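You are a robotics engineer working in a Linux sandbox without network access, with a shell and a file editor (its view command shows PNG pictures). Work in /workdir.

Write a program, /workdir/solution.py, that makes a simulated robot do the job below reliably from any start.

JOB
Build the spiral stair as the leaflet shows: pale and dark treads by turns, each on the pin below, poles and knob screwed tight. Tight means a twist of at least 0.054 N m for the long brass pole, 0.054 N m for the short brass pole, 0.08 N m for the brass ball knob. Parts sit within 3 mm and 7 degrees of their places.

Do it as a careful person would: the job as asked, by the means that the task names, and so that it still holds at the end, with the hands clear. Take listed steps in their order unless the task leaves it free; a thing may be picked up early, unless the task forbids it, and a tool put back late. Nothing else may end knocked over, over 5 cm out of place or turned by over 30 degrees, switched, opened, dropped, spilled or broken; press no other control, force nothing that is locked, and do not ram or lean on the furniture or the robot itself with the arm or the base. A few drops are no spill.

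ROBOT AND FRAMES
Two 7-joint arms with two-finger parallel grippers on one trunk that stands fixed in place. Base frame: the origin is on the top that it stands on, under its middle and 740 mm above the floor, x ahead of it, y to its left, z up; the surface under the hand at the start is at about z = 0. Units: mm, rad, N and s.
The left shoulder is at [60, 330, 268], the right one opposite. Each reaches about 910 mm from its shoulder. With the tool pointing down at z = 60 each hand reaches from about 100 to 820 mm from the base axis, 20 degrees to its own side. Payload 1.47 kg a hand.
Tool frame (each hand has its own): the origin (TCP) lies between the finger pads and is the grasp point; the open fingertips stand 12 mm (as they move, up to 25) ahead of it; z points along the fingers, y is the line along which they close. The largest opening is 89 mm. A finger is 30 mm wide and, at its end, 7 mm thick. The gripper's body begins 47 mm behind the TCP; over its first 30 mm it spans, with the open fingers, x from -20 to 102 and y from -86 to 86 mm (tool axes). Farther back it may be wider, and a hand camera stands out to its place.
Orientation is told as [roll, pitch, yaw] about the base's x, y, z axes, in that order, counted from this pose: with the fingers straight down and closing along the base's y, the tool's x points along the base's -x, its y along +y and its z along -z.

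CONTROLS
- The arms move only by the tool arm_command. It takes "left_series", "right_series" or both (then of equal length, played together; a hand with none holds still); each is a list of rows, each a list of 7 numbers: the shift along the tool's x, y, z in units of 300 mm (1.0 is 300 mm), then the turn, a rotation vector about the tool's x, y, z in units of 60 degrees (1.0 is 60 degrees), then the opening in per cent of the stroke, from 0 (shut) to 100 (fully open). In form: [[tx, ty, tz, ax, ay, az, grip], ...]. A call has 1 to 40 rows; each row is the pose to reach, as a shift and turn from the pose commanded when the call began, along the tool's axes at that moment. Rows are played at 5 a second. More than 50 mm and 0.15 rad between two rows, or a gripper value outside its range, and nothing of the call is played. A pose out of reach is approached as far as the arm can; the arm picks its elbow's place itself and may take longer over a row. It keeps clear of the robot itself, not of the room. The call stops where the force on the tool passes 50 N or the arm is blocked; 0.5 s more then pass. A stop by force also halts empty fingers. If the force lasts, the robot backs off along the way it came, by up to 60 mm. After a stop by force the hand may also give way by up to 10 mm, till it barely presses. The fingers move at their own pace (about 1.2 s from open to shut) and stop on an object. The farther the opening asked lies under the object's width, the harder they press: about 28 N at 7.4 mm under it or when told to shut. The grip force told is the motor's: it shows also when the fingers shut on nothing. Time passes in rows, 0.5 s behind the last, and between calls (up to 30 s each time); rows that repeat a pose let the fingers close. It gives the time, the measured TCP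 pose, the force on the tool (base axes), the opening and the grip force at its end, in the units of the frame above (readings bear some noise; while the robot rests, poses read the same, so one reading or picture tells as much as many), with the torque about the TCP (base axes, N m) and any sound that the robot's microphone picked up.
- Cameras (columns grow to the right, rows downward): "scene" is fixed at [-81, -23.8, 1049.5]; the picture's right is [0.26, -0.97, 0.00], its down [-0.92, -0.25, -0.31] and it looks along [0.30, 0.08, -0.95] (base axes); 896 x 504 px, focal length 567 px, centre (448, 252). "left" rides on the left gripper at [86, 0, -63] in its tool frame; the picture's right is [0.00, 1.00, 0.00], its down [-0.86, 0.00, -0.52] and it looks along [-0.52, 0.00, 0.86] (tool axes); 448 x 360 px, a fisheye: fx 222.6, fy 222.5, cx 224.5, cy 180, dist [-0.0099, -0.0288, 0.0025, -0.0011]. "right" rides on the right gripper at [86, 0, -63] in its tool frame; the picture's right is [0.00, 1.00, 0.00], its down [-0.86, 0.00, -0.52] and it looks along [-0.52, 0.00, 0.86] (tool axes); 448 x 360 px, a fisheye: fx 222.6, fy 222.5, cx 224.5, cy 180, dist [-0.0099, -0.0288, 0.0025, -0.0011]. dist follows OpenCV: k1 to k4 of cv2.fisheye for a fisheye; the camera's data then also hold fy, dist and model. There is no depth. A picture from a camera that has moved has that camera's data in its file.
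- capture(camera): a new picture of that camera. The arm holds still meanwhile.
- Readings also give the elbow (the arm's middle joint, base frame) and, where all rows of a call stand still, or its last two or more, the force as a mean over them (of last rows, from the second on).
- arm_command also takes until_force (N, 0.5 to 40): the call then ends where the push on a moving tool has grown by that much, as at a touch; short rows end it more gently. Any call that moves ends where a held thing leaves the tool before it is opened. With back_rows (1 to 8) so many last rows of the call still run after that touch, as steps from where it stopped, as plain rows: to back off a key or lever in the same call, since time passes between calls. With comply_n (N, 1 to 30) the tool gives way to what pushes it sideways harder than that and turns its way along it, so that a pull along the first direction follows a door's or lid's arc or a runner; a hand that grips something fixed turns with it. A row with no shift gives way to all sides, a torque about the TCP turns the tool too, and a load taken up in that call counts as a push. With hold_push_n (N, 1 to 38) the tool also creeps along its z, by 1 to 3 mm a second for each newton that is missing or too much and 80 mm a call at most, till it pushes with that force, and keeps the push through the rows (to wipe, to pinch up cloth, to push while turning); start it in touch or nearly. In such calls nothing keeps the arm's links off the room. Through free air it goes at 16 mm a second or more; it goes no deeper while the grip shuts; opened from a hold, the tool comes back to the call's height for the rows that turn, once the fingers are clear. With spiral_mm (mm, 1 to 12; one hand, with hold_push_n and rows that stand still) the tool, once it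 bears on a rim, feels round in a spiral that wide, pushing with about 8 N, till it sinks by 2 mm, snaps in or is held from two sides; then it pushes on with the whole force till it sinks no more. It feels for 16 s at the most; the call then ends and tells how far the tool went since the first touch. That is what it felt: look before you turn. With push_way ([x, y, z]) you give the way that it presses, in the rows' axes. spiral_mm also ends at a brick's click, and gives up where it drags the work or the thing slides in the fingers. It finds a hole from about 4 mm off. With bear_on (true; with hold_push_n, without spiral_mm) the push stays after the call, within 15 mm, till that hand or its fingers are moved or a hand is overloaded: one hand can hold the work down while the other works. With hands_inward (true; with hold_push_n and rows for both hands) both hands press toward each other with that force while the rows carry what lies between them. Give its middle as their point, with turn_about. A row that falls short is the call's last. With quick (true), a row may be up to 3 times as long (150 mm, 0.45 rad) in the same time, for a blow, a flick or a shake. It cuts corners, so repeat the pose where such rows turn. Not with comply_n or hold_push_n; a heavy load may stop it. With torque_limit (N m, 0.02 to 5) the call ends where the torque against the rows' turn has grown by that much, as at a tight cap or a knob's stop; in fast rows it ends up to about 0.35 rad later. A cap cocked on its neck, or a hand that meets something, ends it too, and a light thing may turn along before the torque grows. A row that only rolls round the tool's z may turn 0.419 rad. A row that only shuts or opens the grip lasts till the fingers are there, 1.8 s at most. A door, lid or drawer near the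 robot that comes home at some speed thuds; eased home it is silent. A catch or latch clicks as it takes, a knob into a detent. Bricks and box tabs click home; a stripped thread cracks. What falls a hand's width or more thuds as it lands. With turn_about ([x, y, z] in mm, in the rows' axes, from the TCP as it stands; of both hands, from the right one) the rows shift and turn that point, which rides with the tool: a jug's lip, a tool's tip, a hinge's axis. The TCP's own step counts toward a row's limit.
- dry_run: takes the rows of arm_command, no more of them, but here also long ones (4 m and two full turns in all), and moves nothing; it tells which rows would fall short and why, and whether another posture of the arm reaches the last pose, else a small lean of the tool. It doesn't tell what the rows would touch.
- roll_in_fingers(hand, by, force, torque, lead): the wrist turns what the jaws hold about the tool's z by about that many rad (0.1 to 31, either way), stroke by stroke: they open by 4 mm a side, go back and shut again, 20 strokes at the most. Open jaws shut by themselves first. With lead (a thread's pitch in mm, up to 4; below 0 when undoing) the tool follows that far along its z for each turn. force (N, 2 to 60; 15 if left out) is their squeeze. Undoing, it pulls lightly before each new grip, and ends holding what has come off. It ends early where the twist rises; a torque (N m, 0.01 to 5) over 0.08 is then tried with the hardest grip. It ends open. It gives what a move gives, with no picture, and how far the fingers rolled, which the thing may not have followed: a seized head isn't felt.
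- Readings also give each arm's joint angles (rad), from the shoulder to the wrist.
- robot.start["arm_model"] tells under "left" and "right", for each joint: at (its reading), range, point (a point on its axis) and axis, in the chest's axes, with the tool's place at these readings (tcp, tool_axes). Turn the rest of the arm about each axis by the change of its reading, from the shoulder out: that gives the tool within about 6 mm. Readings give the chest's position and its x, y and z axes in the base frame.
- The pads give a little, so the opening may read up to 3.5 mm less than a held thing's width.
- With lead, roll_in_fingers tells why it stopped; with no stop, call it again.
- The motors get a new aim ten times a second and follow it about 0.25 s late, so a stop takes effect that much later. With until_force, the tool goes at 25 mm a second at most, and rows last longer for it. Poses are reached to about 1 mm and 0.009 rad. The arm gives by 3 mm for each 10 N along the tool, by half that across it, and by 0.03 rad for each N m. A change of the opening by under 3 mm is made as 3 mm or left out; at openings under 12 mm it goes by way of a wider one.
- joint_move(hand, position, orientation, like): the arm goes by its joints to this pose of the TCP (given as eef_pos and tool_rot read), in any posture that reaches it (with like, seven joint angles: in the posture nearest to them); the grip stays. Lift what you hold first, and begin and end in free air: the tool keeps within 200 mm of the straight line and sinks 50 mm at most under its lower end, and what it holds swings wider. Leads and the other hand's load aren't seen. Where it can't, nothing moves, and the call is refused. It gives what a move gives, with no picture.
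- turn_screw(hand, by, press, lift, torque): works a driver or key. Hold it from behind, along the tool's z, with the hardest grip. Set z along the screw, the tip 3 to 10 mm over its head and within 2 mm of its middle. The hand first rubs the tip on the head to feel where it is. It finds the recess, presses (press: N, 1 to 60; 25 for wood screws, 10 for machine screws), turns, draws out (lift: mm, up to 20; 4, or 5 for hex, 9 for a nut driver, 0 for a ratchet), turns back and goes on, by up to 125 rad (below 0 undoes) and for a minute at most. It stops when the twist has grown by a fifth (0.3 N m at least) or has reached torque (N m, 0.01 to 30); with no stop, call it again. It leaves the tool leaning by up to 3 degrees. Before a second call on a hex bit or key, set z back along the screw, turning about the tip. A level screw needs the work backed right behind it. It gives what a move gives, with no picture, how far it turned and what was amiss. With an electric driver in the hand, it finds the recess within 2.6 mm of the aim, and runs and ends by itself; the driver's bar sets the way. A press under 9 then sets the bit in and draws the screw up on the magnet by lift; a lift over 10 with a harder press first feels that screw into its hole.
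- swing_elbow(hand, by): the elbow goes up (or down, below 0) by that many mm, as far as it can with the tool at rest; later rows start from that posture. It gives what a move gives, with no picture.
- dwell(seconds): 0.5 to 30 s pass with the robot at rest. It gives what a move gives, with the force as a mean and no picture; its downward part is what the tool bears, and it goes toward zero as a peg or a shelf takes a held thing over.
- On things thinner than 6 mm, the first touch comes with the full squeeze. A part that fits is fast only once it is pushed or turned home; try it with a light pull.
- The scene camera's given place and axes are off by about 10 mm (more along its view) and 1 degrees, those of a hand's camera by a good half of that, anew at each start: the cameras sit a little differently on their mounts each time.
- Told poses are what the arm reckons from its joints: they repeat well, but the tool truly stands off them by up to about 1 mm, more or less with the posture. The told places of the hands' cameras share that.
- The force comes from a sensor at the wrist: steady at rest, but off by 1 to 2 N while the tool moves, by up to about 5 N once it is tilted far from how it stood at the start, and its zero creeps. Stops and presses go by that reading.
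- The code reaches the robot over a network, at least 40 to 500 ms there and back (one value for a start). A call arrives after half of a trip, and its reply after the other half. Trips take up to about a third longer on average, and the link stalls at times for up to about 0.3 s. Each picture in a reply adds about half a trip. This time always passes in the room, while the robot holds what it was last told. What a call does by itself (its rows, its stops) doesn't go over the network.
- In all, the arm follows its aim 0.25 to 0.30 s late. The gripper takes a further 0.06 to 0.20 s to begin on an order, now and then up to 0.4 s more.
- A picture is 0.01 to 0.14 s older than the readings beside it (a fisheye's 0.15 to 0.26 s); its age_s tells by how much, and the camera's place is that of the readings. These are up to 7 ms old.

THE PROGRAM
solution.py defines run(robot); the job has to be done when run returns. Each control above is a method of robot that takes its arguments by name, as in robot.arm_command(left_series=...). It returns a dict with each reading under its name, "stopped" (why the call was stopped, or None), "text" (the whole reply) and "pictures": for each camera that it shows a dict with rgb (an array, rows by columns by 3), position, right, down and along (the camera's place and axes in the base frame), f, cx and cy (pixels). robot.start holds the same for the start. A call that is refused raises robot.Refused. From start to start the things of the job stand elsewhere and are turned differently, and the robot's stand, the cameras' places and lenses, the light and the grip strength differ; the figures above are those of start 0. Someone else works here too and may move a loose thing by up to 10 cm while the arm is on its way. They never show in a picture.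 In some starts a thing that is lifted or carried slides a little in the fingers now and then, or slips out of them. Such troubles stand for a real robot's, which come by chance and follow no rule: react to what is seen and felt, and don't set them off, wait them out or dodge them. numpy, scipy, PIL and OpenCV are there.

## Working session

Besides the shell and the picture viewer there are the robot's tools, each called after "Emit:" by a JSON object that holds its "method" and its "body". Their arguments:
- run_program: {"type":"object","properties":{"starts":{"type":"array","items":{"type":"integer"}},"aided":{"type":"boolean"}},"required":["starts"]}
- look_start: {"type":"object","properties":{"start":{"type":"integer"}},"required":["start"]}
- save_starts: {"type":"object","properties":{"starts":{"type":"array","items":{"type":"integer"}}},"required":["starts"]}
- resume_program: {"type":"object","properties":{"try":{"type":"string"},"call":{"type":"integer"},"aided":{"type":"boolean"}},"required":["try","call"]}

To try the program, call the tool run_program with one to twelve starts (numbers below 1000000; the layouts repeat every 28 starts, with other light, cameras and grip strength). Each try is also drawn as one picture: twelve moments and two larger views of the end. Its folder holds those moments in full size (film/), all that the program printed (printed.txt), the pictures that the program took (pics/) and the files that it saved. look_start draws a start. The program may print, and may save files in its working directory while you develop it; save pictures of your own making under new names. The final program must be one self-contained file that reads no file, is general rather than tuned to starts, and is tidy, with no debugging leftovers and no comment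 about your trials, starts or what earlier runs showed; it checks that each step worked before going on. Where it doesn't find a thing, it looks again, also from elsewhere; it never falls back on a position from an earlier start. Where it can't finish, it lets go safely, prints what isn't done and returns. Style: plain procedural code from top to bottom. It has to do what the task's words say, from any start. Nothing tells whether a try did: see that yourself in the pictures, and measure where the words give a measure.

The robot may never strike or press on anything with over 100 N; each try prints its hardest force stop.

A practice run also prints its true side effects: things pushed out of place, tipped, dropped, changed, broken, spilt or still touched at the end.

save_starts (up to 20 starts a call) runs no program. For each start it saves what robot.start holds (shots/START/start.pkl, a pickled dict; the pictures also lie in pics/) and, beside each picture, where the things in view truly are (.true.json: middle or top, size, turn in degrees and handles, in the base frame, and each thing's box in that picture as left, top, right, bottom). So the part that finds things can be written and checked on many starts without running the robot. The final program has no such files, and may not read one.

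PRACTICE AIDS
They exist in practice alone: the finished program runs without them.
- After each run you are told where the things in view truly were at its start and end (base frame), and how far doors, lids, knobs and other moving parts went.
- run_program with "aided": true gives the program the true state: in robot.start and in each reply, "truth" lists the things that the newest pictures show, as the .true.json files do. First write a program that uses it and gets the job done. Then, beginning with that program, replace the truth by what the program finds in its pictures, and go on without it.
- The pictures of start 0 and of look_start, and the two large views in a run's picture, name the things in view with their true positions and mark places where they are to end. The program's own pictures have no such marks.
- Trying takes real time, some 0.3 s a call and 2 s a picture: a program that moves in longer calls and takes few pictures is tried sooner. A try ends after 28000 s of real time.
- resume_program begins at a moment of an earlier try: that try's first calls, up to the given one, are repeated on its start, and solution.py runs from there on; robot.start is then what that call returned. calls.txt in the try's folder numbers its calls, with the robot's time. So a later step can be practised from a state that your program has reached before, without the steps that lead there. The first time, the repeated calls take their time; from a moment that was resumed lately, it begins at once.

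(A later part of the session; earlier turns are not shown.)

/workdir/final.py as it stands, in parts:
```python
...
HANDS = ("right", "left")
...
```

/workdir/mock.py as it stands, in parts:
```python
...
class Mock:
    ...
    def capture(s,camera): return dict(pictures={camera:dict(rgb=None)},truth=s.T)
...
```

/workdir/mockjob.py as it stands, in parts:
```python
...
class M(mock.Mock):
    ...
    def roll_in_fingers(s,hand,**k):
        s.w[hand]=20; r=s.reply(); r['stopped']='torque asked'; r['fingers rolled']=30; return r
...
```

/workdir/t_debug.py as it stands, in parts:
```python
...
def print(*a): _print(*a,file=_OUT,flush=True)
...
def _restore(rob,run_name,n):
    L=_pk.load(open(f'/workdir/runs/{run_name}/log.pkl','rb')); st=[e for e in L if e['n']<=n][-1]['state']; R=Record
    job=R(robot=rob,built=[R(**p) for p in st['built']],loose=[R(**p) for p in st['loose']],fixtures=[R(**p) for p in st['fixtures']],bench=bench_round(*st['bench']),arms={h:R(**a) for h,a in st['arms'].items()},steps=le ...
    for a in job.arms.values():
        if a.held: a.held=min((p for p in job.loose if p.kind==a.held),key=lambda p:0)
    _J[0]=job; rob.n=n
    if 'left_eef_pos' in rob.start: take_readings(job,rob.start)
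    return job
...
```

```bash
cd /workdir; cat > pyaw2.py <<'E'
import pickle,sys,glob,numpy as np,re
for d in sorted(glob.glob(f'runs/{sys.argv[1]}_start*')):
    L=pickle.load(open(d+'/log.pkl','rb'))
    s=''
    for nm,k in (('long brass pole',0),('short brass pole',1),('brass ball knob',2)):
        seq=[]
        for e in L:
            for it in e.get('truth') or []:
                if it['name']==nm:
                    if not seq or abs(seq[-1][1]-it['yaw'])>0.5: seq.append((e['n'],it['yaw']))
        s+=f'\n    {nm[:5]} '+' '.join(f'{n}:{y:.0f}' for n,y in seq)
    print(d[5:],s)
E
python pyaw2.py 042 | head -32; python pyaw2.py 040 | head -20; diff src_040/d_job.py src/d_job.py
```

```text
042_start134 
    long  3:90 334:93
    short 3:90 334:96
    brass 3:147 67:-163 573:-124 593:-169
042_start141 
    long  3:90 83:75
    short 3:90 365:95
    brass 3:175 67:-135 565:-124 586:-169
042_start145 
    long  3:90 86:75 419:78
    short 3:90 419:81
    brass 3:176 621:-171 642:-170
042_start146 
    long  3:90 87:74
    short 3:90 334:50 487:49
    brass 3:-123 71:-72 555:56 577:-168
042_start147 
    long  3:90 85:83 416:81
    short 3:90 416:91
    brass 3:-53 67:-2 606:99 615:91 625:-125 646:-170
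042_start148 
    long  3:90 82:82 409:75
    short 3:90 396:89 409:67
    brass 3:-108 586:-123 606:-169
042_start149 
    long  3:90 85:83 535:80
    short 3:90 474:86 535:26
    brass 3:-8 67:43 705:-73 714:-75 724:-124 744:-169
042_start150 
    long  3:90 88:80 360:76
    short 3:90 360:66
    brass 3:-113 71:-163 539:171 560:36 581:170
040_start133 
    long  3:90 83:91 363:90
    short 3:90 363:88
    brass 3:66 546:-75 555:-76 564:-124 585:-168
040_start134 
    long  3:90 131:86 168:87
    short 3:90
    brass 3:147 67:-163 657:-126 677:-170
040_start135 
    long  4:90
    short 4:90
    brass 4:-11 625:-129 635:-127 644:-124 665:-169
040_start136 
    long  4:90
    short 4:90
    brass 4:179 72:128 585:-146 605:169
040_start137 
    long  3:90 83:98 439:90
    short 3:90 439:82
    brass 3:90
148c148
<     knob = find_knob(views, area, things(job), outlines(job.built))
---
>     knob = find_knob(views, area, outlines(things(job)), job.built)
313c313
<             if gap > 4 and failures < 2 and (grip.mounts or not on_pole(job, pose)):
---
>             if gap > job.margin and failures < 2 and (grip.mounts or not on_pole(job, pose)):
398c398
<     or else a part next to it is."""
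---
>     or else a part next to it is; as a last resort the hand makes do with less room."""
414a415,416
>     if parts and job.margin:
>         return choose(Record(**{**vars(job), "margin": 0}), step)
488c490
<     slides, pitches = (0, 3, 6, 9, -4), (0, 0.04, -0.04, 0.1, -0.1, 0.2, -0.2, 0.35, -0.35)
---
>     slides, pitches = (0, 3, 6, 9) + (-4,) * (kind in WEDGE), (0, 0.04, -0.04, 0.1, -0.1, 0.2, -0.2, 0.35, -0.35)
493c495
<     freedom = (3, 3, 3, 0.1, 0.1, 0.1) if kind in WEDGE else (1, 1, 1, 0.01, 0.01, 0.01)
---
>     freedom = (3, 3, 3, 0.1, 0.1, 0.1) if kind in WEDGE else (1, 1, 0.1, 0.01, 0.01, 0.01)
542a545,554
> def see_axis(job, step, view, blockers):
>     """Where the stair's axis stands at its top. A step goes by the pole, a round part by the boss or hub round the stud."""
>     top = [part for part in job.built if part.kind in POLE_BODY][-1] if step.kind in WEDGE else job.built[-1]
>     blockers, freedom = blockers + outlines(part for part in job.built if part is not top), (2, 2, 0.01, 1e-4, 1e-4, 1e-4)
>     if step.kind in WEDGE:
>         return fit([view], alone(top.kind), top.pose, freedom, (3, 2, 1.5), blockers)[0][:2]
>     guesses = [shifted(top.pose, [x, y, 0]) for x, y in product((0, -2, 2), repeat=2)]
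>     return best_fit([view], "hub" if top.kind in WEDGE else "boss", guesses, freedom, blockers).pose[0][:2]
> 
> 
556,558d567
<     top = [part for part in job.built if part.kind not in WEDGE][-1]
<     blockers += outlines(part for part in job.built if part is not top)
<     axis = fit([view], alone(top.kind.replace("plinth", "boss")), top.pose, (2, 2, 0.01, 1e-4, 1e-4, 1e-4), (3, 2, 1.5), blockers)
560c569
<     return chain((np.array([*axis[0][:2], seat[0][2]]), R), invert(arm.in_hand))
---
>     return chain((np.array([*see_axis(job, step, view, blockers), seat[0][2]]), R), invert(arm.in_hand))
566c575
<     if feel(job, arm, shifted(tool, (rim + 3) * UP), 6, 2.5):
---
>     if feel(job, arm, shifted(tool, (rim + 5) * UP), 6, 2.5):
572c581
<         move(job, arm, shifted(aim, (level + 2) * UP), 10)
---
>         move(job, arm, shifted(aim, (level + 4) * UP), 10)
579c588
<         rise(job, arm, level + 2 - heights[probe])
---
>         rise(job, arm, level + 4 - heights[probe])
627c636,638
<     enter(job, arm, tool, STUD)
---
>     tool = enter(job, arm, tool, STUD)
>     move(job, arm, shifted(tool, (height_over(arm, tool) + 1.5) * UP), 5)   # takes off any sideways load, which would cock it
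>     feel(job, arm, tool, 4, 0.5)
739c750
<                  built=[], loose=[], fixtures=[], blocked=[], failed=[], last=None, steps=leaflet())
---
>                  built=[], loose=[], fixtures=[], blocked=[], failed=[], last=None, margin=4, steps=leaflet())
```

```bash
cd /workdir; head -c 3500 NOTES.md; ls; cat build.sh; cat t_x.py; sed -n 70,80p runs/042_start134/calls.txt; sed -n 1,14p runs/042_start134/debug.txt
```

```text
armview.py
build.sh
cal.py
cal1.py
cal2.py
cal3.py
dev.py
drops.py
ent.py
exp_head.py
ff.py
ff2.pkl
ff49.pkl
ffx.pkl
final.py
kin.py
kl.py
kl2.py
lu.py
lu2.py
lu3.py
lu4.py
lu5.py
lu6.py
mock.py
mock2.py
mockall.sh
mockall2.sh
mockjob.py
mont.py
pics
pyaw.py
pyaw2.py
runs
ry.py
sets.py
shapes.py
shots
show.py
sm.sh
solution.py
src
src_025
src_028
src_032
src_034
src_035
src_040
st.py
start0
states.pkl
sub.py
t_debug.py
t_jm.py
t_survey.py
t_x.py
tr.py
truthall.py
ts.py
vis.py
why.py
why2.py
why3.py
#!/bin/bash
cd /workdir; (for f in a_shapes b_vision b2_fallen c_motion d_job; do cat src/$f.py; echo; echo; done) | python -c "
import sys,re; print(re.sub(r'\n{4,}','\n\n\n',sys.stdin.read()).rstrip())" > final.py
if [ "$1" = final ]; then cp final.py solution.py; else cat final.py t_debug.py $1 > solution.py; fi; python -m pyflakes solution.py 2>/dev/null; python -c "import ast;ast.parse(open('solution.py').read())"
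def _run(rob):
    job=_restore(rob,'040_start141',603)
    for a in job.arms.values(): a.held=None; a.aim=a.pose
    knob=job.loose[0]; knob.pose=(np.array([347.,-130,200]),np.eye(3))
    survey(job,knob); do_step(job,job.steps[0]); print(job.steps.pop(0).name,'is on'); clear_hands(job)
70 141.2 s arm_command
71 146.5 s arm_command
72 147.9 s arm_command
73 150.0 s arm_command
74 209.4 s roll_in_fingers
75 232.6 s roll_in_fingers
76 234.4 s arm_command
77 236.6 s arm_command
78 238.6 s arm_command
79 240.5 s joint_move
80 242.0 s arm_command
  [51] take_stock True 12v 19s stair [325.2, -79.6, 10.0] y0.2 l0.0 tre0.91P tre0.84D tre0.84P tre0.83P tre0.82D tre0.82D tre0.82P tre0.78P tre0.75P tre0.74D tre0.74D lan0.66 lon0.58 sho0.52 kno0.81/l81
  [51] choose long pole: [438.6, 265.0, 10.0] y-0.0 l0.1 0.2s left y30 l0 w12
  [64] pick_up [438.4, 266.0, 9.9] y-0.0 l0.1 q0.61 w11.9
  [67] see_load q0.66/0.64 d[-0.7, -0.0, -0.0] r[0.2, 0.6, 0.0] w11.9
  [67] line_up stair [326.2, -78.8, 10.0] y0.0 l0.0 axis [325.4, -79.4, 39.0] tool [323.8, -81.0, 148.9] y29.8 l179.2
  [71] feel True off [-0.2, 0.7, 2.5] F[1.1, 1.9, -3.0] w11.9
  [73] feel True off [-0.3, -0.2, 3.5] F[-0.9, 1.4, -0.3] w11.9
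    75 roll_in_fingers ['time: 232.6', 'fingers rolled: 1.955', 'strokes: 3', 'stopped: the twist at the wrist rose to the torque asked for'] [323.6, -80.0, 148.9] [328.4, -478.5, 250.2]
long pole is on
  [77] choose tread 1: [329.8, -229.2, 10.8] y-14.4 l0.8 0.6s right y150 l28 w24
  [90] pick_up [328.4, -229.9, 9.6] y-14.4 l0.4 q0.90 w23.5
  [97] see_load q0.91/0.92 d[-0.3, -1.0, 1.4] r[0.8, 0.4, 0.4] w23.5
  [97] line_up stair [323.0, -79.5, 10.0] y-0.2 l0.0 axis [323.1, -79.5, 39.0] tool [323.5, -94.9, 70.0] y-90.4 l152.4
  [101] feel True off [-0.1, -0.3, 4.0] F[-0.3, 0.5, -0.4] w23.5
```

```bash
cd /workdir; cat src/c_motion.py
```

```text
# ---------------------------------------------------------------- the arms and the room round them

def make_arm(start, name):
    model, chest = start["arm_model"][name], np.array(start["chest position"])
    axes = np.array(model["axis"], float)
    u, _, vt = np.linalg.svd(np.array(model["tool_axes"], float).T)
    return Record(name=name, side=1 if name == "right" else -1, at=np.array(model["at"]), limits=np.array(model["range"]),
                  points=np.array(model["point"]) + chest, axes=axes / norm(axes)[:, None],
                  tool=(np.array(model["tcp"]) + chest, u @ vt), mount=np.zeros(6), grip=100.0, held=None, parked=False)


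def forward(arm, q):
    """The tool's pose and the joints' points and axes at these joint angles."""
    shift, R, points, axes = np.zeros(3), np.eye(3), [], []
    for point, axis, change in zip(arm.points, arm.axes, q - arm.at):
        points.append(R @ point + shift)
        axes.append(R @ axis)
        step = turn(axis * change)
        shift, R = shift + R @ (point - step @ point), R @ step
    return chain((shift, R), arm.tool), np.array(points), np.array(axes)


def solve(arm, pose, q, free=range(7)):
    """The joint angles nearest to q that reach a pose, or None."""
    q, free = np.array(q, float), list(free)
    for _ in range(30):
        (p, R), points, axes = forward(arm, q)
        error = np.r_[(pose[0] - p) / 300, turn_between(R, pose[1])]
        if norm(error) < 2e-3:
            return q
        J = np.c_[np.cross(axes, p - points) / 300, axes].T[:, free]
        change = J.T @ np.linalg.solve(J @ J.T + 1e-4 * np.eye(6), error)
        q[free] += change * min(1, 0.5 / abs(change).max())
    return None


def posture(arm, pose):
    """The joint angles with the elbow up that reach a pose, or None."""
    wrist = pose[0] - 250 * pose[1][:, 2] - arm.points[0]
    bearing = np.arctan2(wrist[1], wrist[0])
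    guess = [bearing * arm.side, 0.2, 0, 1.8, 0, 1.2, arm.side * (bearing - heading(pose[1]) - np.pi)]
    q = solve(arm, pose, guess, (0, 1, 3, 4, 5, 6))
    if q is not None:
        q[6] = wrap(q[6])
    return q


def within_limits(arm, q, margin):
    return q is not None and bool(np.all((q > arm.limits[:, 0] + margin) & (q < arm.limits[:, 1] - margin)))


def link_spheres(arm, q):
    """Spheres over the arm: nine on the column, shoulder and upper arm, then the elbow, forearm and wrist.
    The shoulder bulges inward, the elbow and the wrist outward."""
    (tcp, R), points, axes = forward(arm, q)
    shoulder, elbow, wrist, flange = points[1], points[3], points[5], tcp - 160 * R[:, 2]
    forearm = axes[4] * np.sign(axes[4] @ (wrist - elbow))
    bend, out = wrist - 250 * forearm, -arm.side * axes
    links = [(shoulder * [1, 1, 0], shoulder - 90 * UP, 4, 66),
             (shoulder - 75 * out[1], (2 * shoulder + elbow) / 3 - 75 * out[1], 2, 55),
             (shoulder, (shoulder + elbow) / 2, 3, 78), ((shoulder + 3 * elbow) / 4, elbow, 2, 78),
             (elbow + 80 * out[3], bend + 80 * out[3], 3, 48), (bend, wrist, 6, 56),
             (wrist + 55 * out[5] - 90 * forearm, wrist + 68 * out[5], 3, 46),
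             (flange - 95 * R[:, 2], flange - 10 * R[:, 2], 3, 50)]
    return np.array([[*middle, r] for a, b, n, r in links for middle in np.linspace(a, b, n)])


def hand_corners(boxes):
    return np.vstack([boxes[:, [i, j, k]] for i in (0, 1) for j in (2, 3) for k in (4, 5)])


def box_gap(boxes, spheres):
    beyond = np.maximum(boxes[:, 0::2] - spheres[:, None, :3], spheres[:, None, :3] - boxes[:, 1::2])
    return (norm(np.maximum(beyond, 0)) + np.minimum(beyond.max(2), 0) - spheres[:, 3:]).min()


def sphere_gap(a, b):
    return (cdist(a[:, :3], b[:, :3]) - a[:, 3:] - b[:, 3]).min()


def bench_round(x, y):
    """What the arms keep out of round a plinth at (x, y): boxes, and the leaning leaflet with its side edges."""
    far = 2000
    boxes = [[-far, far, -far, far, -far, -1],                          # the bench
             [x - 125, x + 220, y - 400, y + 400, -far, MAT_TOP - 1],   # the mat
             [x + 385, far, -far, far, -far, far],                      # the wall behind
             [-far, far, -far, y - 650, -far, far],                     # the wall on the right
             [x + 200, far, -far, far, 590, far],                       # the shelf
             [x - 150, far, y + 450, far, -far, 45],                    # cloths beside the mat
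             [x - 150, far, y + 490, far, -far, 100],
             [x - 100, far, -far, y - 425, -far, 60],
             [-far, 70, -50, 50, -far, 95], [-far, 20, -40, 40, -far, far]]   # the scene camera's post
    edges = [[x + 221 + 0.485 * up, y + side, 0.875 * up, 7] for side in (-236, 220) for up in range(0, 310, 12)]
    return Record(boxes=np.array(boxes, float), edges=np.array(edges), middle=np.array([x, y]))


def partner(job, arm):
    return job.arms[HANDS[arm.name == "right"]]


def things(job):
    return job.built + job.loose + job.fixtures


def obstacles(job, arm, without=()):
    """Spheres over the things that stand about and over the other arm."""
    other = partner(job, arm)
    hand = outward(other.aim, np.array([[0, 0, 0], [0, -35, -50], [0, 35, -50], [60, 0, -80], [-10, 0, -110]], float))
    parts = [spheres_at(part.kind, part.pose) for part in things(job) if not any(part is out for out in (arm.held, *without))]
    return np.vstack(parts + [job.bench.edges, link_spheres(other, other.q) + [0, 0, 0, 40], np.c_[hand, np.full(5, 70)]])


def clearance(job, arm, q, pose, width, cloud, load=None):
    """The smallest gap round the arm, its hand and the hand's load (spheres in the tool's axes)."""
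    boxes, links = hand_boxes(width), link_spheres(arm, q)
    corners = outward(pose, hand_corners(boxes))
    probes = np.vstack([np.c_[corners, np.zeros(len(corners))], links[8:]])
    near = np.vstack([cloud[norm(cloud[:, :3] - pose[0]) < 200 + cloud[:, 3]], links[:9] + [0, 0, 0, 10]])
    gaps = [box_gap(boxes, np.c_[inward(pose, near[:, :3]), near[:, 3]]), sphere_gap(links[8:], cloud) - 10,
            sphere_gap(links[18:], links[:8]) + 20]
    if load is not None:
        carried = np.c_[outward(pose, load[:, :3]), load[:, 3]]
        probes = np.vstack([probes, carried])
        gaps.append(sphere_gap(carried, near))
    x, y, z = (probes[:, :3] - [*job.bench.middle, 0]).T
    gaps.append((np.max([(215 - x) * 0.875 + z * 0.485, z - 270, y - 225, -241 - y], 0) - probes[:, 3]).min())   # the leaflet
    probes[:len(corners), 2] += 4 * (inward(pose, corners)[:, 2] > 0)   # the fingertips may come close to the bench
    return min(*gaps, box_gap(job.bench.boxes, probes))


# ---------------------------------------------------------------- moving

def take_readings(job, reply):
    for arm in job.arms.values():
        arm.pose = np.array(reply[arm.name + "_eef_pos"], float), tool_axes(*reply[arm.name + "_tool_rot"])
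        arm.q = np.array(reply[arm.name + "_joint angles"], float)
        arm.width = reply[arm.name + "_gripper_width"]
        arm.force = np.array(reply[arm.name + "_ft_force"], float)
    return reply


def at_pose(a, b, mm=3.0, angle=0.025):
    return norm(a[0] - b[0]) < mm and norm(turn_between(a[1], b[1])) < angle


def sweep(start, end, step=40.0):
    """Poses along the straight way from start to end, a row apart."""
    shift, swing = end[0] - start[0], turn_between(start[1], end[1])
    rows = int(max(norm(shift) / step, norm(swing) / 0.13)) + 1
    return [(start[0] + share * shift, turn(share * swing) @ start[1]) for share in np.arange(1, rows + 1) / rows]


def after_moving(job, arm, reply):
    take_readings(job, reply)
    arm.parked = False
    if arm.held and "left the tool" in (reply["stopped"] or ""):
        arm.aim = arm.pose
        raise Trouble(f"the {release(job, arm).kind} slipped out of the fingers")
    return reply


def release(job, arm):
    """Note that the hand no longer holds its part, which now rests on whatever was below it."""
    part, arm.held = arm.held, None
    part.pose = chain(arm.pose, arm.in_hand)
    others = np.vstack([spheres_at(other.kind, other.pose) for other in things(job) if other is not part])
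    while (part.pose[0][2] + lowest(part.kind, part.pose[1]) > MAT_TOP + 5
           and sphere_gap(spheres_at(part.kind, part.pose), others) > 0):
        part.pose = shifted(part.pose, -5 * UP)
    return part


def play(job, arm, poses, **options):
    """Send poses to an arm as rows. Returns why it stopped, or None."""
    while poses:
        batch, poses = poses[:40], poses[40:]
        rows = [[*(inward(arm.aim, p) / 300), *(turn_between(arm.aim[1], R) @ arm.aim[1] / (60 * DEG)), arm.grip]
                for p, R in batch]
        reply = after_moving(job, arm, job.robot.arm_command(**{arm.name + "_series": np.array(rows).tolist()}, **options))
        arm.aim = arm.pose if reply["stopped"] or "out of reach" in reply["text"] else batch[-1]
        if reply["stopped"] or not at_pose(arm.pose, batch[-1], 5.0, 0.04):
            return reply["stopped"] or "it fell short"
    return None


def move(job, arm, pose, step=40.0):
    """A straight move through free air, which ends at rest."""
    stopped = play(job, arm, sweep(arm.aim, pose, step) + [pose] * 2)
    if stopped:
        raise Trouble(f"the {arm.name} arm stopped: {stopped}")


def feel(job, arm, pose, force, step=4.0):
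    """A straight move that ends at a touch. Returns whether something stopped it."""
    return play(job, arm, sweep(arm.aim, pose, step), until_force=force) is not None


def set_grip(job, arm, percent):
    arm.grip = float(percent)
    play(job, arm, [arm.aim] * 3)


def line_gap(job, arm, q, poses, width, cloud, load=None):
    """The smallest gap along poses that are played as rows, and the joint angles at their end."""
    gap = np.inf
    for pose in poses:
        q = solve(arm, pose, q)
        if not within_limits(arm, q, 0.03) or np.hypot(q[1], q[5]) < 0.3:   # shoulder and wrist both straight: singular
            return -np.inf, None
        gap = min(gap, clearance(job, arm, q, pose, width, cloud, load))
    return gap, q


def crowding(job, arm, stops, width, cloud, load, least, margin, worst):
    """How much a way through these joint angles comes within a margin of things; endless if that is worse than
    the worst, or where less than the least gap is left."""
    if not all(within_limits(arm, q, 0.05) for q in stops[1:]):
        return np.inf
    total = 0.0
    for a, b in zip(stops, stops[1:]):
        done, length = 0.0, abs(b - a).max()
        while done < length:
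            q = a + (b - a) * done / length
            gap = clearance(job, arm, q, forward(arm, q)[0], width, cloud, load)
            stride = np.clip(gap / 400, 0.015, 0.08)
            done, total = done + stride, total + stride * max(margin - gap, 0) ** 2
            if gap < least or total >= worst:
                return np.inf
    return total


SWERVES = np.random.default_rng(0).uniform(-1, 1, (40, 7)) * [0.9, 0.6, 0.5, 0.4, 0.5, 0.5, 0.5]


def bulk(job, arm):
    """What a way has to allow for: the hand's opening, the obstacles and the hand's load."""
    return max(arm.width, arm.grip * 0.89), obstacles(job, arm), arm.held and spheres_at(arm.held.kind, arm.in_hand)


def find_route(job, arm, goal, least=5.0, margin=0.0, swerves=([0, -0.35, 0, 0.25, 0, 0, 0],)):
    """The lowest way to a pose that keeps a margin, or else the roomiest: straight up, across by the joints
    (directly or with a swerve), straight down. None if there is none."""
    width, cloud, load = bulk(job, arm)
    q_goal = posture(arm, goal)
    if not within_limits(arm, q_goal, 0.08):
        return None
    at_start, at_goal = (clearance(job, arm, q, pose, width, cloud, load) - 3 for q, pose in ((arm.q, arm.aim), (q_goal, goal)))
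    best, worst = None, np.inf
    for height in [goal[0][2]] + [h for h in range(120, 481, 40) if h > goal[0][2] + 10]:
        top, over = (shifted(pose, max(height - pose[0][2], 0) * UP) for pose in (arm.aim, goal))
        rising, q_top = line_gap(job, arm, arm.q, sweep(arm.aim, top, 25), width, cloud, load)
        q_over = posture(arm, over)
        if rising < min(at_start, 3) or not within_limits(arm, q_over, 0.08):
            continue
        if line_gap(job, arm, q_over, sweep(over, goal, 25), width, cloud, load)[0] < np.clip(at_goal, 1, 3):
            continue
        for via in [[]] + [[(q_top + q_over) / 2 + swerve] for swerve in swerves]:
            stops = [q_top] + via + [q_over]
            cost = crowding(job, arm, stops, width, cloud, load, min(least, at_start), margin, 0.8 * worst)
            if cost == 0:
                return top, stops, over
            if cost < worst:
                best, worst = (top, stops, over), cost
    return best


def hop(job, arm, q, pose):
    """Move by the joints to a pose, in the posture of these joint angles."""
    angles = Rotation.from_matrix(pose[1] @ tool_axes(0, 0, 0).T).as_euler("xyz")
    try:
        reply = job.robot.joint_move(hand=arm.name, position=pose[0].tolist(), orientation=angles.tolist(), like=q.tolist())
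    except job.robot.Refused as refusal:
        raise Trouble(f"the {arm.name} arm cannot go there: {refusal}")
    after_moving(job, arm, reply)
    arm.aim = pose if at_pose(arm.pose, pose) else arm.pose
    if reply["stopped"]:
        raise Trouble(f"the {arm.name} arm stopped: {reply['stopped']}")


def draw_in(job, arm):
    """Lift an arm a little by its joints, the roomiest way: at the end of its reach it cannot go straight up."""
    width, cloud, load = bulk(job, arm)
    least = min(clearance(job, arm, arm.q, arm.aim, width, cloud, load) - 3, 2)
    ends = np.clip(arm.q + [0, -0.4, 0, 0.45, 0, 0, 0] + 0.3 * SWERVES, arm.limits[:, 0] + 0.2, arm.limits[:, 1] - 0.2)
    costs = [crowding(job, arm, [arm.q, q], width, cloud, load, least, 40, np.inf) for q in ends]
    if min(costs) < np.inf:
        q = ends[np.argmin(costs)]
        hop(job, arm, q, forward(arm, q)[0])


def travel(job, arm, goal, detour=True):
    """Bring a hand, with what it holds, to a pose in free air; by way of its resting place if need be."""
    route = find_route(job, arm, goal, 2.0, 15.0) or find_route(job, arm, goal, 2.0, 15.0, SWERVES)
    if route is None and detour:
        for _ in range(3):
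            if find_route(job, arm, rest_pose(job, arm), 2.0, 0.0, SWERVES):
                break
            draw_in(job, arm)
        travel(job, arm, rest_pose(job, arm), False)
        return travel(job, arm, goal, False)
    if route is None:
        raise Trouble(f"no clear way for the {arm.name} arm")
    top, stops, over = route
    if not at_pose(arm.aim, top):
        move(job, arm, top)
    hops = [q for a, b in zip(stops, stops[1:]) for q in np.linspace(a, b, int(abs(b - a).max() / 1.3) + 2)[1:]]
    for q, pose in zip(hops, [forward(arm, q)[0] for q in hops[:-1]] + [over]):
        hop(job, arm, q, pose)
    move(job, arm, goal)


def camera_over(xy, height, pitch, yaw):
    """The tool's pose that puts its camera at a height over a spot."""
    R = tool_axes(0, pitch, yaw)
    return np.array([*xy, height]) - R @ [86, 0, -63], R


def rest_pose(job, arm):
    x, y = job.bench.middle
    return np.array([x + 5, y - arm.side * 400, 250]), tool_axes(0, 0, -arm.side * 130 * DEG)


def park(job, arm):
    if not arm.parked:
        travel(job, arm, rest_pose(job, arm))
        arm.parked = True
```

```bash
cd /workdir; cat > t_x.py <<'E'
def _run(rob):
    st=rob.start
    job=_restore(rob,'042_start134',RES)
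    hand=min(HANDS,key=lambda h:abs(st[h+'_eef_pos'][1]+80))
    def yaws(tag):
        rep=rob.capture(camera=hand)
        print(tag,[(t['name'][:7],t['yaw'],t['centre'][2]) for t in rep['truth'] if ('brass' in t['name'] or 'plinth' in t['name']) and abs(t['centre'][1]+80)<20])
    def r(**k):
        rep=rob.roll_in_fingers(hand=hand,force=20,**k); yaws(f"{k} rolled {rep['fingers rolled']} {str(rep['stopped'])[:60]} M{rep[hand+'_moment'][2]}")
    yaws('start')
    for t in T1: r(by=1,torque=t,lead=1.0)
    for rep_ in range(2):
        r(by=-1.2,torque=0.2,lead=-1.0)
        for t in T2: r(by=3,torque=t,lead=1.0)
    for rep_ in range(3):
        r(by=-2.0-0.3*rep_,torque=0.2,lead=-1.0)
        r(by=5,torque=TT,lead=1.0)
RES=75; T1=(0.054,0.07); T2=(0.02,0.03,0.04,0.054,0.07,0.085,0.1); TT=0.085
E
./build.sh t_x.py
```

```text
(no output)
```

Emit:
{"method": "resume_program", "body": {"try": "042_start134", "call": 75, "aided": true}}

```text
start 134: the program ran to its end; ended at 560 s after 49 calls; force stops 0; side effects: none; picture: runs/043_start134/film.png
truly, at the start (base frame, mm): pale maple tread middle [256.0, -322.0, 42.0], turned -15.0 degrees; dark walnut tread middle [256.0, 78.0, 42.0], turned -15.0 degrees; pale maple tread middle [361.0, -222.0, 42.0], turned -15.0 degrees; dark walnut tread middle [472.0, 191.0, 42.0], turned 84.0 degrees; pale maple tread middle [466.0, 78.0, 42.0], turned -15.0 degrees; dark walnut tread middle [179.0, -222.0, 39.0], turned -78.0 degrees; pale maple tread middle [256.0, 178.0, 42.0], turned -15.0 degrees; dark walnut tread middle [406.0, -325.0, 42.0], turned -102.0 degrees; pale maple tread middle [469.0, -147.0, 42.0], turned -41.0 degrees; dark walnut tread middle [389.0, 174.0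, 42.0], turned -103.0 degrees; pale maple tread middle [361.0, 78.0, 42.0], turned -15.0 degrees; railed landing middle [281.0, -423.0, 45.0], turned -169.0 degrees; long brass pole middle [438.0, 265.0, 74.0], turned 90.0 degrees; short brass pole middle [382.0, 265.0, 58.0], turned 90.0 degrees; brass ball knob middle [273.0, 246.0, 21.0], turned 147.0 degrees; slate plinth middle [325.0, -80.0, 29.0], turned -90.0 degrees
truly, at the end (base frame, mm): pale maple tread middle [256.0, -322.0, 42.0], turned -15.0 degrees; dark walnut tread middle [256.0, 78.0, 42.0], turned -15.0 degrees; pale maple tread middle [361.0, -222.0, 42.0], turned -15.0 degrees; dark walnut tread middle [472.0, 191.0, 42.0], turned 84.0 degrees; pale maple tread middle [466.0, 78.0, 42.0], turned -15.0 degrees; dark walnut tread middle [178.0, -222.0, 38.0], turned -79.0 degrees; pale maple tread middle [256.0, 178.0, 42.0], turned -15.0 degrees; dark walnut tread middle [406.0, -325.0, 42.0], turned -102.0 degrees; pale maple tread middle [469.0, -147.0, 42.0], turned -41.0 degrees; dark walnut tread middle [389.0, 174.0, 42.0], turned -103.0 degrees; pale maple tread middle [361.0, 78.0, 42.0], turned -15.0 degrees; railed landing middle [281.0, -423.0, 45.0], turned -169.0 degrees; long brass pole middle [324.0, -80.0, 103.0], turned 90.0 degrees; short brass pole middle [382.0, 265.0, 58.0], turned 90.0 degrees; brass ball knob middle [272.0, 244.0, 21.0], turned -163.0 degrees; slate plinth middle [324.0, -80.0, 29.0], turned -90.0 degrees
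END calls 124 real 413 left 15
```

```bash
cd /workdir; grep -v "^  " runs/043_start134/debug.txt
```

```text
start [('long br', 90.0, 103.0), ('slate p', -90.0, 29.0)]
{'by': 1, 'torque': 0.054, 'lead': 1.0} rolled 0.0 the twist at the wrist rose to the torque asked for M0.02 [('long br', 90.0, 103.0), ('slate p', -90.0, 29.0)]
{'by': 1, 'torque': 0.07, 'lead': 1.0} rolled 0.0 the twist at the wrist rose to the torque asked for M0.01 [('long br', 90.0, 103.0), ('slate p', -90.0, 29.0)]
{'by': -1.2, 'torque': 0.2, 'lead': -1.0} rolled -1.204 None M0.02 [('long br', 150.0, 103.0), ('slate p', -90.0, 29.0)]
{'by': 3, 'torque': 0.02, 'lead': 1.0} rolled 0.541 the twist at the wrist rose to the torque asked for M0.01 [('long br', 114.0, 103.0), ('slate p', -90.0, 29.0)]
{'by': 3, 'torque': 0.03, 'lead': 1.0} rolled 0.017 the twist at the wrist rose to the torque asked for M0.01 [('long br', 111.0, 103.0), ('slate p', -90.0, 29.0)]
{'by': 3, 'torque': 0.04, 'lead': 1.0} rolled 0.017 the twist at the wrist rose to the torque asked for M0.01 [('long br', 107.0, 103.0), ('slate p', -90.0, 29.0)]
{'by': 3, 'torque': 0.054, 'lead': 1.0} rolled 0.017 the twist at the wrist rose to the torque asked for M0.01 [('long br', 103.0, 103.0), ('slate p', -90.0, 29.0)]
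{'by': 3, 'torque': 0.07, 'lead': 1.0} rolled 0.017 the twist at the wrist rose to the torque asked for M0.01 [('long br', 93.0, 103.0), ('slate p', -90.0, 29.0)]
{'by': 3, 'torque': 0.085, 'lead': 1.0} rolled 0.017 the twist at the wrist rose to the torque asked for M0.01 [('long br', 90.0, 103.0), ('slate p', -90.0, 29.0)]
{'by': 3, 'torque': 0.1, 'lead': 1.0} rolled 0.017 the twist at the wrist rose to the torque asked for M0.01 [('long br', 90.0, 103.0), ('slate p', -90.0, 29.0)]
{'by': -1.2, 'torque': 0.2, 'lead': -1.0} rolled -1.204 None M0.01 [('long br', 150.0, 103.0), ('slate p', -90.0, 29.0)]
{'by': 3, 'torque': 0.02, 'lead': 1.0} rolled 0.541 the twist at the wrist rose to the torque asked for M0.01 [('long br', 113.0, 103.0), ('slate p', -90.0, 29.0)]
{'by': 3, 'torque': 0.03, 'lead': 1.0} rolled 0.017 the twist at the wrist rose to the torque asked for M0.01 [('long br', 110.0, 103.0), ('slate p', -90.0, 29.0)]
{'by': 3, 'torque': 0.04, 'lead': 1.0} rolled 0.017 the twist at the wrist rose to the torque asked for M0.01 [('long br', 106.0, 103.0), ('slate p', -90.0, 29.0)]
{'by': 3, 'torque': 0.054, 'lead': 1.0} rolled 0.017 the twist at the wrist rose to the torque asked for M0.0 [('long br', 103.0, 103.0), ('slate p', -90.0, 29.0)]
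{'by': 3, 'torque': 0.07, 'lead': 1.0} rolled 0.017 the twist at the wrist rose to the torque asked for M0.0 [('long br', 103.0, 103.0), ('slate p', -90.0, 29.0)]
{'by': 3, 'torque': 0.085, 'lead': 1.0} rolled 0.017 the twist at the wrist rose to the torque asked for M0.01 [('long br', 93.0, 103.0), ('slate p', -90.0, 29.0)]
{'by': 3, 'torque': 0.1, 'lead': 1.0} rolled 0.017 the twist at the wrist rose to the torque asked for M0.0 [('long br', 90.0, 103.0), ('slate p', -90.0, 29.0)]
{'by': -2.0, 'torque': 0.2, 'lead': -1.0} rolled -2.007 None M0.01 [('long br', -161.0, 104.0), ('slate p', -90.0, 29.0)]
{'by': 5, 'torque': 0.085, 'lead': 1.0} rolled 1.92 the twist at the wrist rose to the torque asked for M0.01 [('long br', 91.0, 103.0), ('slate p', -90.0, 29.0)]
{'by': -2.3, 'torque': 0.2, 'lead': -1.0} rolled -2.304 None M0.01 [('long br', -142.0, 104.0), ('slate p', -90.0, 29.0)]
{'by': 5, 'torque': 0.085, 'lead': 1.0} rolled 1.85 the twist at the wrist rose to the torque asked for M0.01 [('long br', 95.0, 103.0), ('slate p', -90.0, 29.0)]
{'by': -2.6, 'torque': 0.2, 'lead': -1.0} rolled -2.601 None M0.01 [('long br', -116.0, 104.0), ('slate p', -90.0, 29.0)]
{'by': 5, 'torque': 0.085, 'lead': 1.0} rolled 2.374 the twist at the wrist rose to the torque asked for M0.01 [('long br', 90.0, 103.0), ('slate p', -90.0, 29.0)]
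calls 124 real 413 robot None
```

```bash
cd /workdir; sed -n 596,606p runs/042_start134/calls.txt; cat > t_x.py <<'E'
def _run(rob):
    st=rob.start
    job=_restore(rob,'042_start134',RES)
    hand=min(HANDS,key=lambda h:abs(st[h+'_eef_pos'][1]+80))
    def yaws(tag):
        rep=rob.capture(camera=hand)
        print(tag,[(t['name'][:7],t['yaw'],t['centre'][2]) for t in rep['truth'] if ('brass' in t['name'] or 'plinth' in t['name'] or 'landing' in t['name']) and abs(t['centre'][1]+80)<40])
    def r(**k):
        rep=rob.roll_in_fingers(hand=hand,force=20,**k); yaws(f"{k} rolled {rep['fingers rolled']} {str(rep['stopped'])[-30:]} M{rep[hand+'_moment'][2]}")
    yaws('start')
    for t in T2: r(by=10,torque=t,lead=1.0)
RES=601; T2=(0.03,0.045,0.06,0.07,0.08,0.09,0.1,0.11,0.12,0.12,0.135,0.15,0.15,0.18,0.22)
E
./build.sh t_x.py
```

```text
596 1408.6 s arm_command
597 1412.6 s arm_command
598 1414.2 s arm_command
599 1416.8 s arm_command
600 1477.0 s roll_in_fingers
601 1537.4 s roll_in_fingers
602 1573.6 s roll_in_fingers
603 1575.3 s arm_command
604 1577.3 s arm_command
605 1579.4 s joint_move
606 1581.0 s arm_command
```

Emit:
{"method": "resume_program", "body": {"try": "042_start134", "call": 601, "aided": true}}

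```text
start 134: the program ran to its end; ended at 1765 s after 31 calls; force stops 0; side effects: none; picture: runs/044_start134/film.png
truly, at the start (base frame, mm): pale maple tread middle [256.0, -322.0, 42.0], turned -15.0 degrees; dark walnut tread middle [256.0, 78.0, 42.0], turned -15.0 degrees; pale maple tread middle [361.0, -222.0, 42.0], turned -15.0 degrees; dark walnut tread middle [472.0, 191.0, 42.0], turned 84.0 degrees; pale maple tread middle [466.0, 78.0, 42.0], turned -15.0 degrees; dark walnut tread middle [179.0, -222.0, 39.0], turned -78.0 degrees; pale maple tread middle [256.0, 178.0, 42.0], turned -15.0 degrees; dark walnut tread middle [406.0, -325.0, 42.0], turned -102.0 degrees; pale maple tread middle [469.0, -147.0, 42.0], turned -41.0 degrees; dark walnut tread middle [389.0, 174.0, 42.0], turned -103.0 degrees; pale maple tread middle [361.0, 78.0, 42.0], turned -15.0 degrees; railed landing middle [281.0, -423.0, 45.0], turned -169.0 degrees; long brass pole middle [438.0, 265.0, 74.0], turned 90.0 degrees; short brass pole middle [382.0, 265.0, 58.0], turned 90.0 degrees; brass ball knob middle [273.0, 246.0, 21.0], turned 147.0 degrees; slate plinth middle [325.0, -80.0, 29.0], turned -90.0 degrees
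truly, at the end (base frame, mm): pale maple tread middle [322.0, -48.0, 240.0], turned 63.0 degrees; dark walnut tread middle [292.0, -80.0, 88.0], turned 151.0 degrees; pale maple tread middle [296.0, -64.0, 71.0], turned 120.0 degrees; dark walnut tread middle [340.0, -107.0, 156.0], turned -87.0 degrees; pale maple tread middle [351.0, -95.0, 173.0], turned -57.0 degrees; dark walnut tread middle [355.0, -79.0, 189.0], turned -27.0 degrees; pale maple tread middle [351.0, -63.0, 206.0], turned 3.0 degrees; dark walnut tread middle [308.0, -108.0, 122.0], turned -148.0 degrees; pale maple tread middle [296.0, -96.0, 105.0], turned -178.0 degrees; dark walnut tread middle [338.0, -51.0, 223.0], turned 33.0 degrees; pale maple tread middle [324.0, -112.0, 139.0], turned -117.0 degrees; railed landing middle [293.0, -53.0, 259.0], turned 93.0 degrees; brass ball knob middle [323.0, -80.0, 261.0], turned 173.0 degrees; slate plinth middle [323.0, -80.0, 29.0], turned -90.0 degrees; yellow duster middle [384.0, -595.0, 16.0], its own corners [[398.0, -623.0, 1.0], [309.0, -589.0, 1.0], [391.0, -646.0, 21.0], [520.0, -630.0, 1.0]], 28% lying open; stair job board middle [360.0, -80.0, 16.0], turned -90.0 degrees
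END calls 632 real 421 left 1
```

```bash
cd /workdir; grep -v "^  " runs/044_start134/debug.txt; grep SOUND runs/044_start134/debug.txt
```

```text
start [('railed ', 94.0, 259.0), ('long br', 93.0, 103.0), ('brass b', 161.0, 261.0), ('slate p', -90.0, 29.0)]
{'by': 10, 'torque': 0.03, 'lead': 1.0} rolled 5.393 t rose to the torque asked for M0.0 [('railed ', 94.0, 259.0), ('long br', 95.0, 103.0), ('brass b', -163.0, 261.0), ('slate p', -90.0, 29.0)]
{'by': 10, 'torque': 0.045, 'lead': 1.0} rolled 0.0 t rose to the torque asked for M0.01 [('railed ', 94.0, 259.0), ('long br', 94.0, 103.0), ('brass b', -165.0, 261.0), ('slate p', -90.0, 29.0)]
{'by': 10, 'torque': 0.06, 'lead': 1.0} rolled 0.017 t rose to the torque asked for M0.0 [('railed ', 94.0, 259.0), ('long br', 93.0, 103.0), ('brass b', -168.0, 261.0), ('slate p', -90.0, 29.0)]
{'by': 10, 'torque': 0.07, 'lead': 1.0} rolled 0.017 t rose to the torque asked for M0.01 [('railed ', 94.0, 259.0), ('long br', 92.0, 103.0), ('brass b', -173.0, 261.0), ('slate p', -90.0, 29.0)]
{'by': 10, 'torque': 0.08, 'lead': 1.0} rolled 0.017 t rose to the torque asked for M0.01 [('railed ', 94.0, 259.0), ('long br', 92.0, 103.0), ('brass b', -176.0, 261.0), ('slate p', -90.0, 29.0)]
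{'by': 10, 'torque': 0.09, 'lead': 1.0} rolled 0.017 t rose to the torque asked for M0.01 [('railed ', 94.0, 259.0), ('long br', 92.0, 103.0), ('brass b', 178.0, 261.0), ('slate p', -90.0, 29.0)]
{'by': 10, 'torque': 0.1, 'lead': 1.0} rolled 0.017 t rose to the torque asked for M0.0 [('railed ', 94.0, 259.0), ('long br', 91.0, 103.0), ('brass b', 173.0, 261.0), ('slate p', -90.0, 29.0)]
{'by': 10, 'torque': 0.11, 'lead': 1.0} rolled 0.017 t rose to the torque asked for M0.0 [('railed ', 94.0, 259.0), ('long br', 91.0, 103.0), ('brass b', 172.0, 261.0), ('slate p', -90.0, 29.0)]
{'by': 10, 'torque': 0.12, 'lead': 1.0} rolled 0.017 t rose to the torque asked for M0.0 [('railed ', 94.0, 259.0), ('long br', 91.0, 103.0), ('brass b', 171.0, 261.0), ('slate p', -90.0, 29.0)]
{'by': 10, 'torque': 0.12, 'lead': 1.0} rolled 0.017 t rose to the torque asked for M0.0 [('railed ', 94.0, 259.0), ('long br', 91.0, 103.0), ('brass b', 171.0, 261.0), ('slate p', -90.0, 29.0)]
{'by': 10, 'torque': 0.135, 'lead': 1.0} rolled 0.017 t rose to the torque asked for M0.01 [('railed ', 94.0, 259.0), ('long br', 91.0, 103.0), ('brass b', 171.0, 261.0), ('slate p', -90.0, 29.0)]
{'by': 10, 'torque': 0.15, 'lead': 1.0} rolled 0.017 t rose to the torque asked for M0.0 [('railed ', 94.0, 259.0), ('long br', 90.0, 103.0), ('brass b', 171.0, 261.0), ('slate p', -90.0, 29.0)]
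{'by': 10, 'torque': 0.15, 'lead': 1.0} rolled 0.017 t rose to the torque asked for M0.01 [('railed ', 94.0, 259.0), ('long br', 91.0, 103.0), ('brass b', 172.0, 261.0), ('slate p', -90.0, 29.0)]
{'by': 10, 'torque': 0.18, 'lead': 1.0} rolled 0.017 t rose to the torque asked for M0.0 [('railed ', 93.0, 259.0), ('long br', 91.0, 103.0), ('brass b', 172.0, 261.0), ('slate p', -90.0, 29.0)]
{'by': 10, 'torque': 0.22, 'lead': 1.0} rolled 0.175 t rose to the torque asked for M0.0 [('railed ', 93.0, 259.0), ('long br', 91.0, 103.0), ('brass b', 173.0, 261.0), ('slate p', -90.0, 29.0)]
calls 632 real 421 robot None
```

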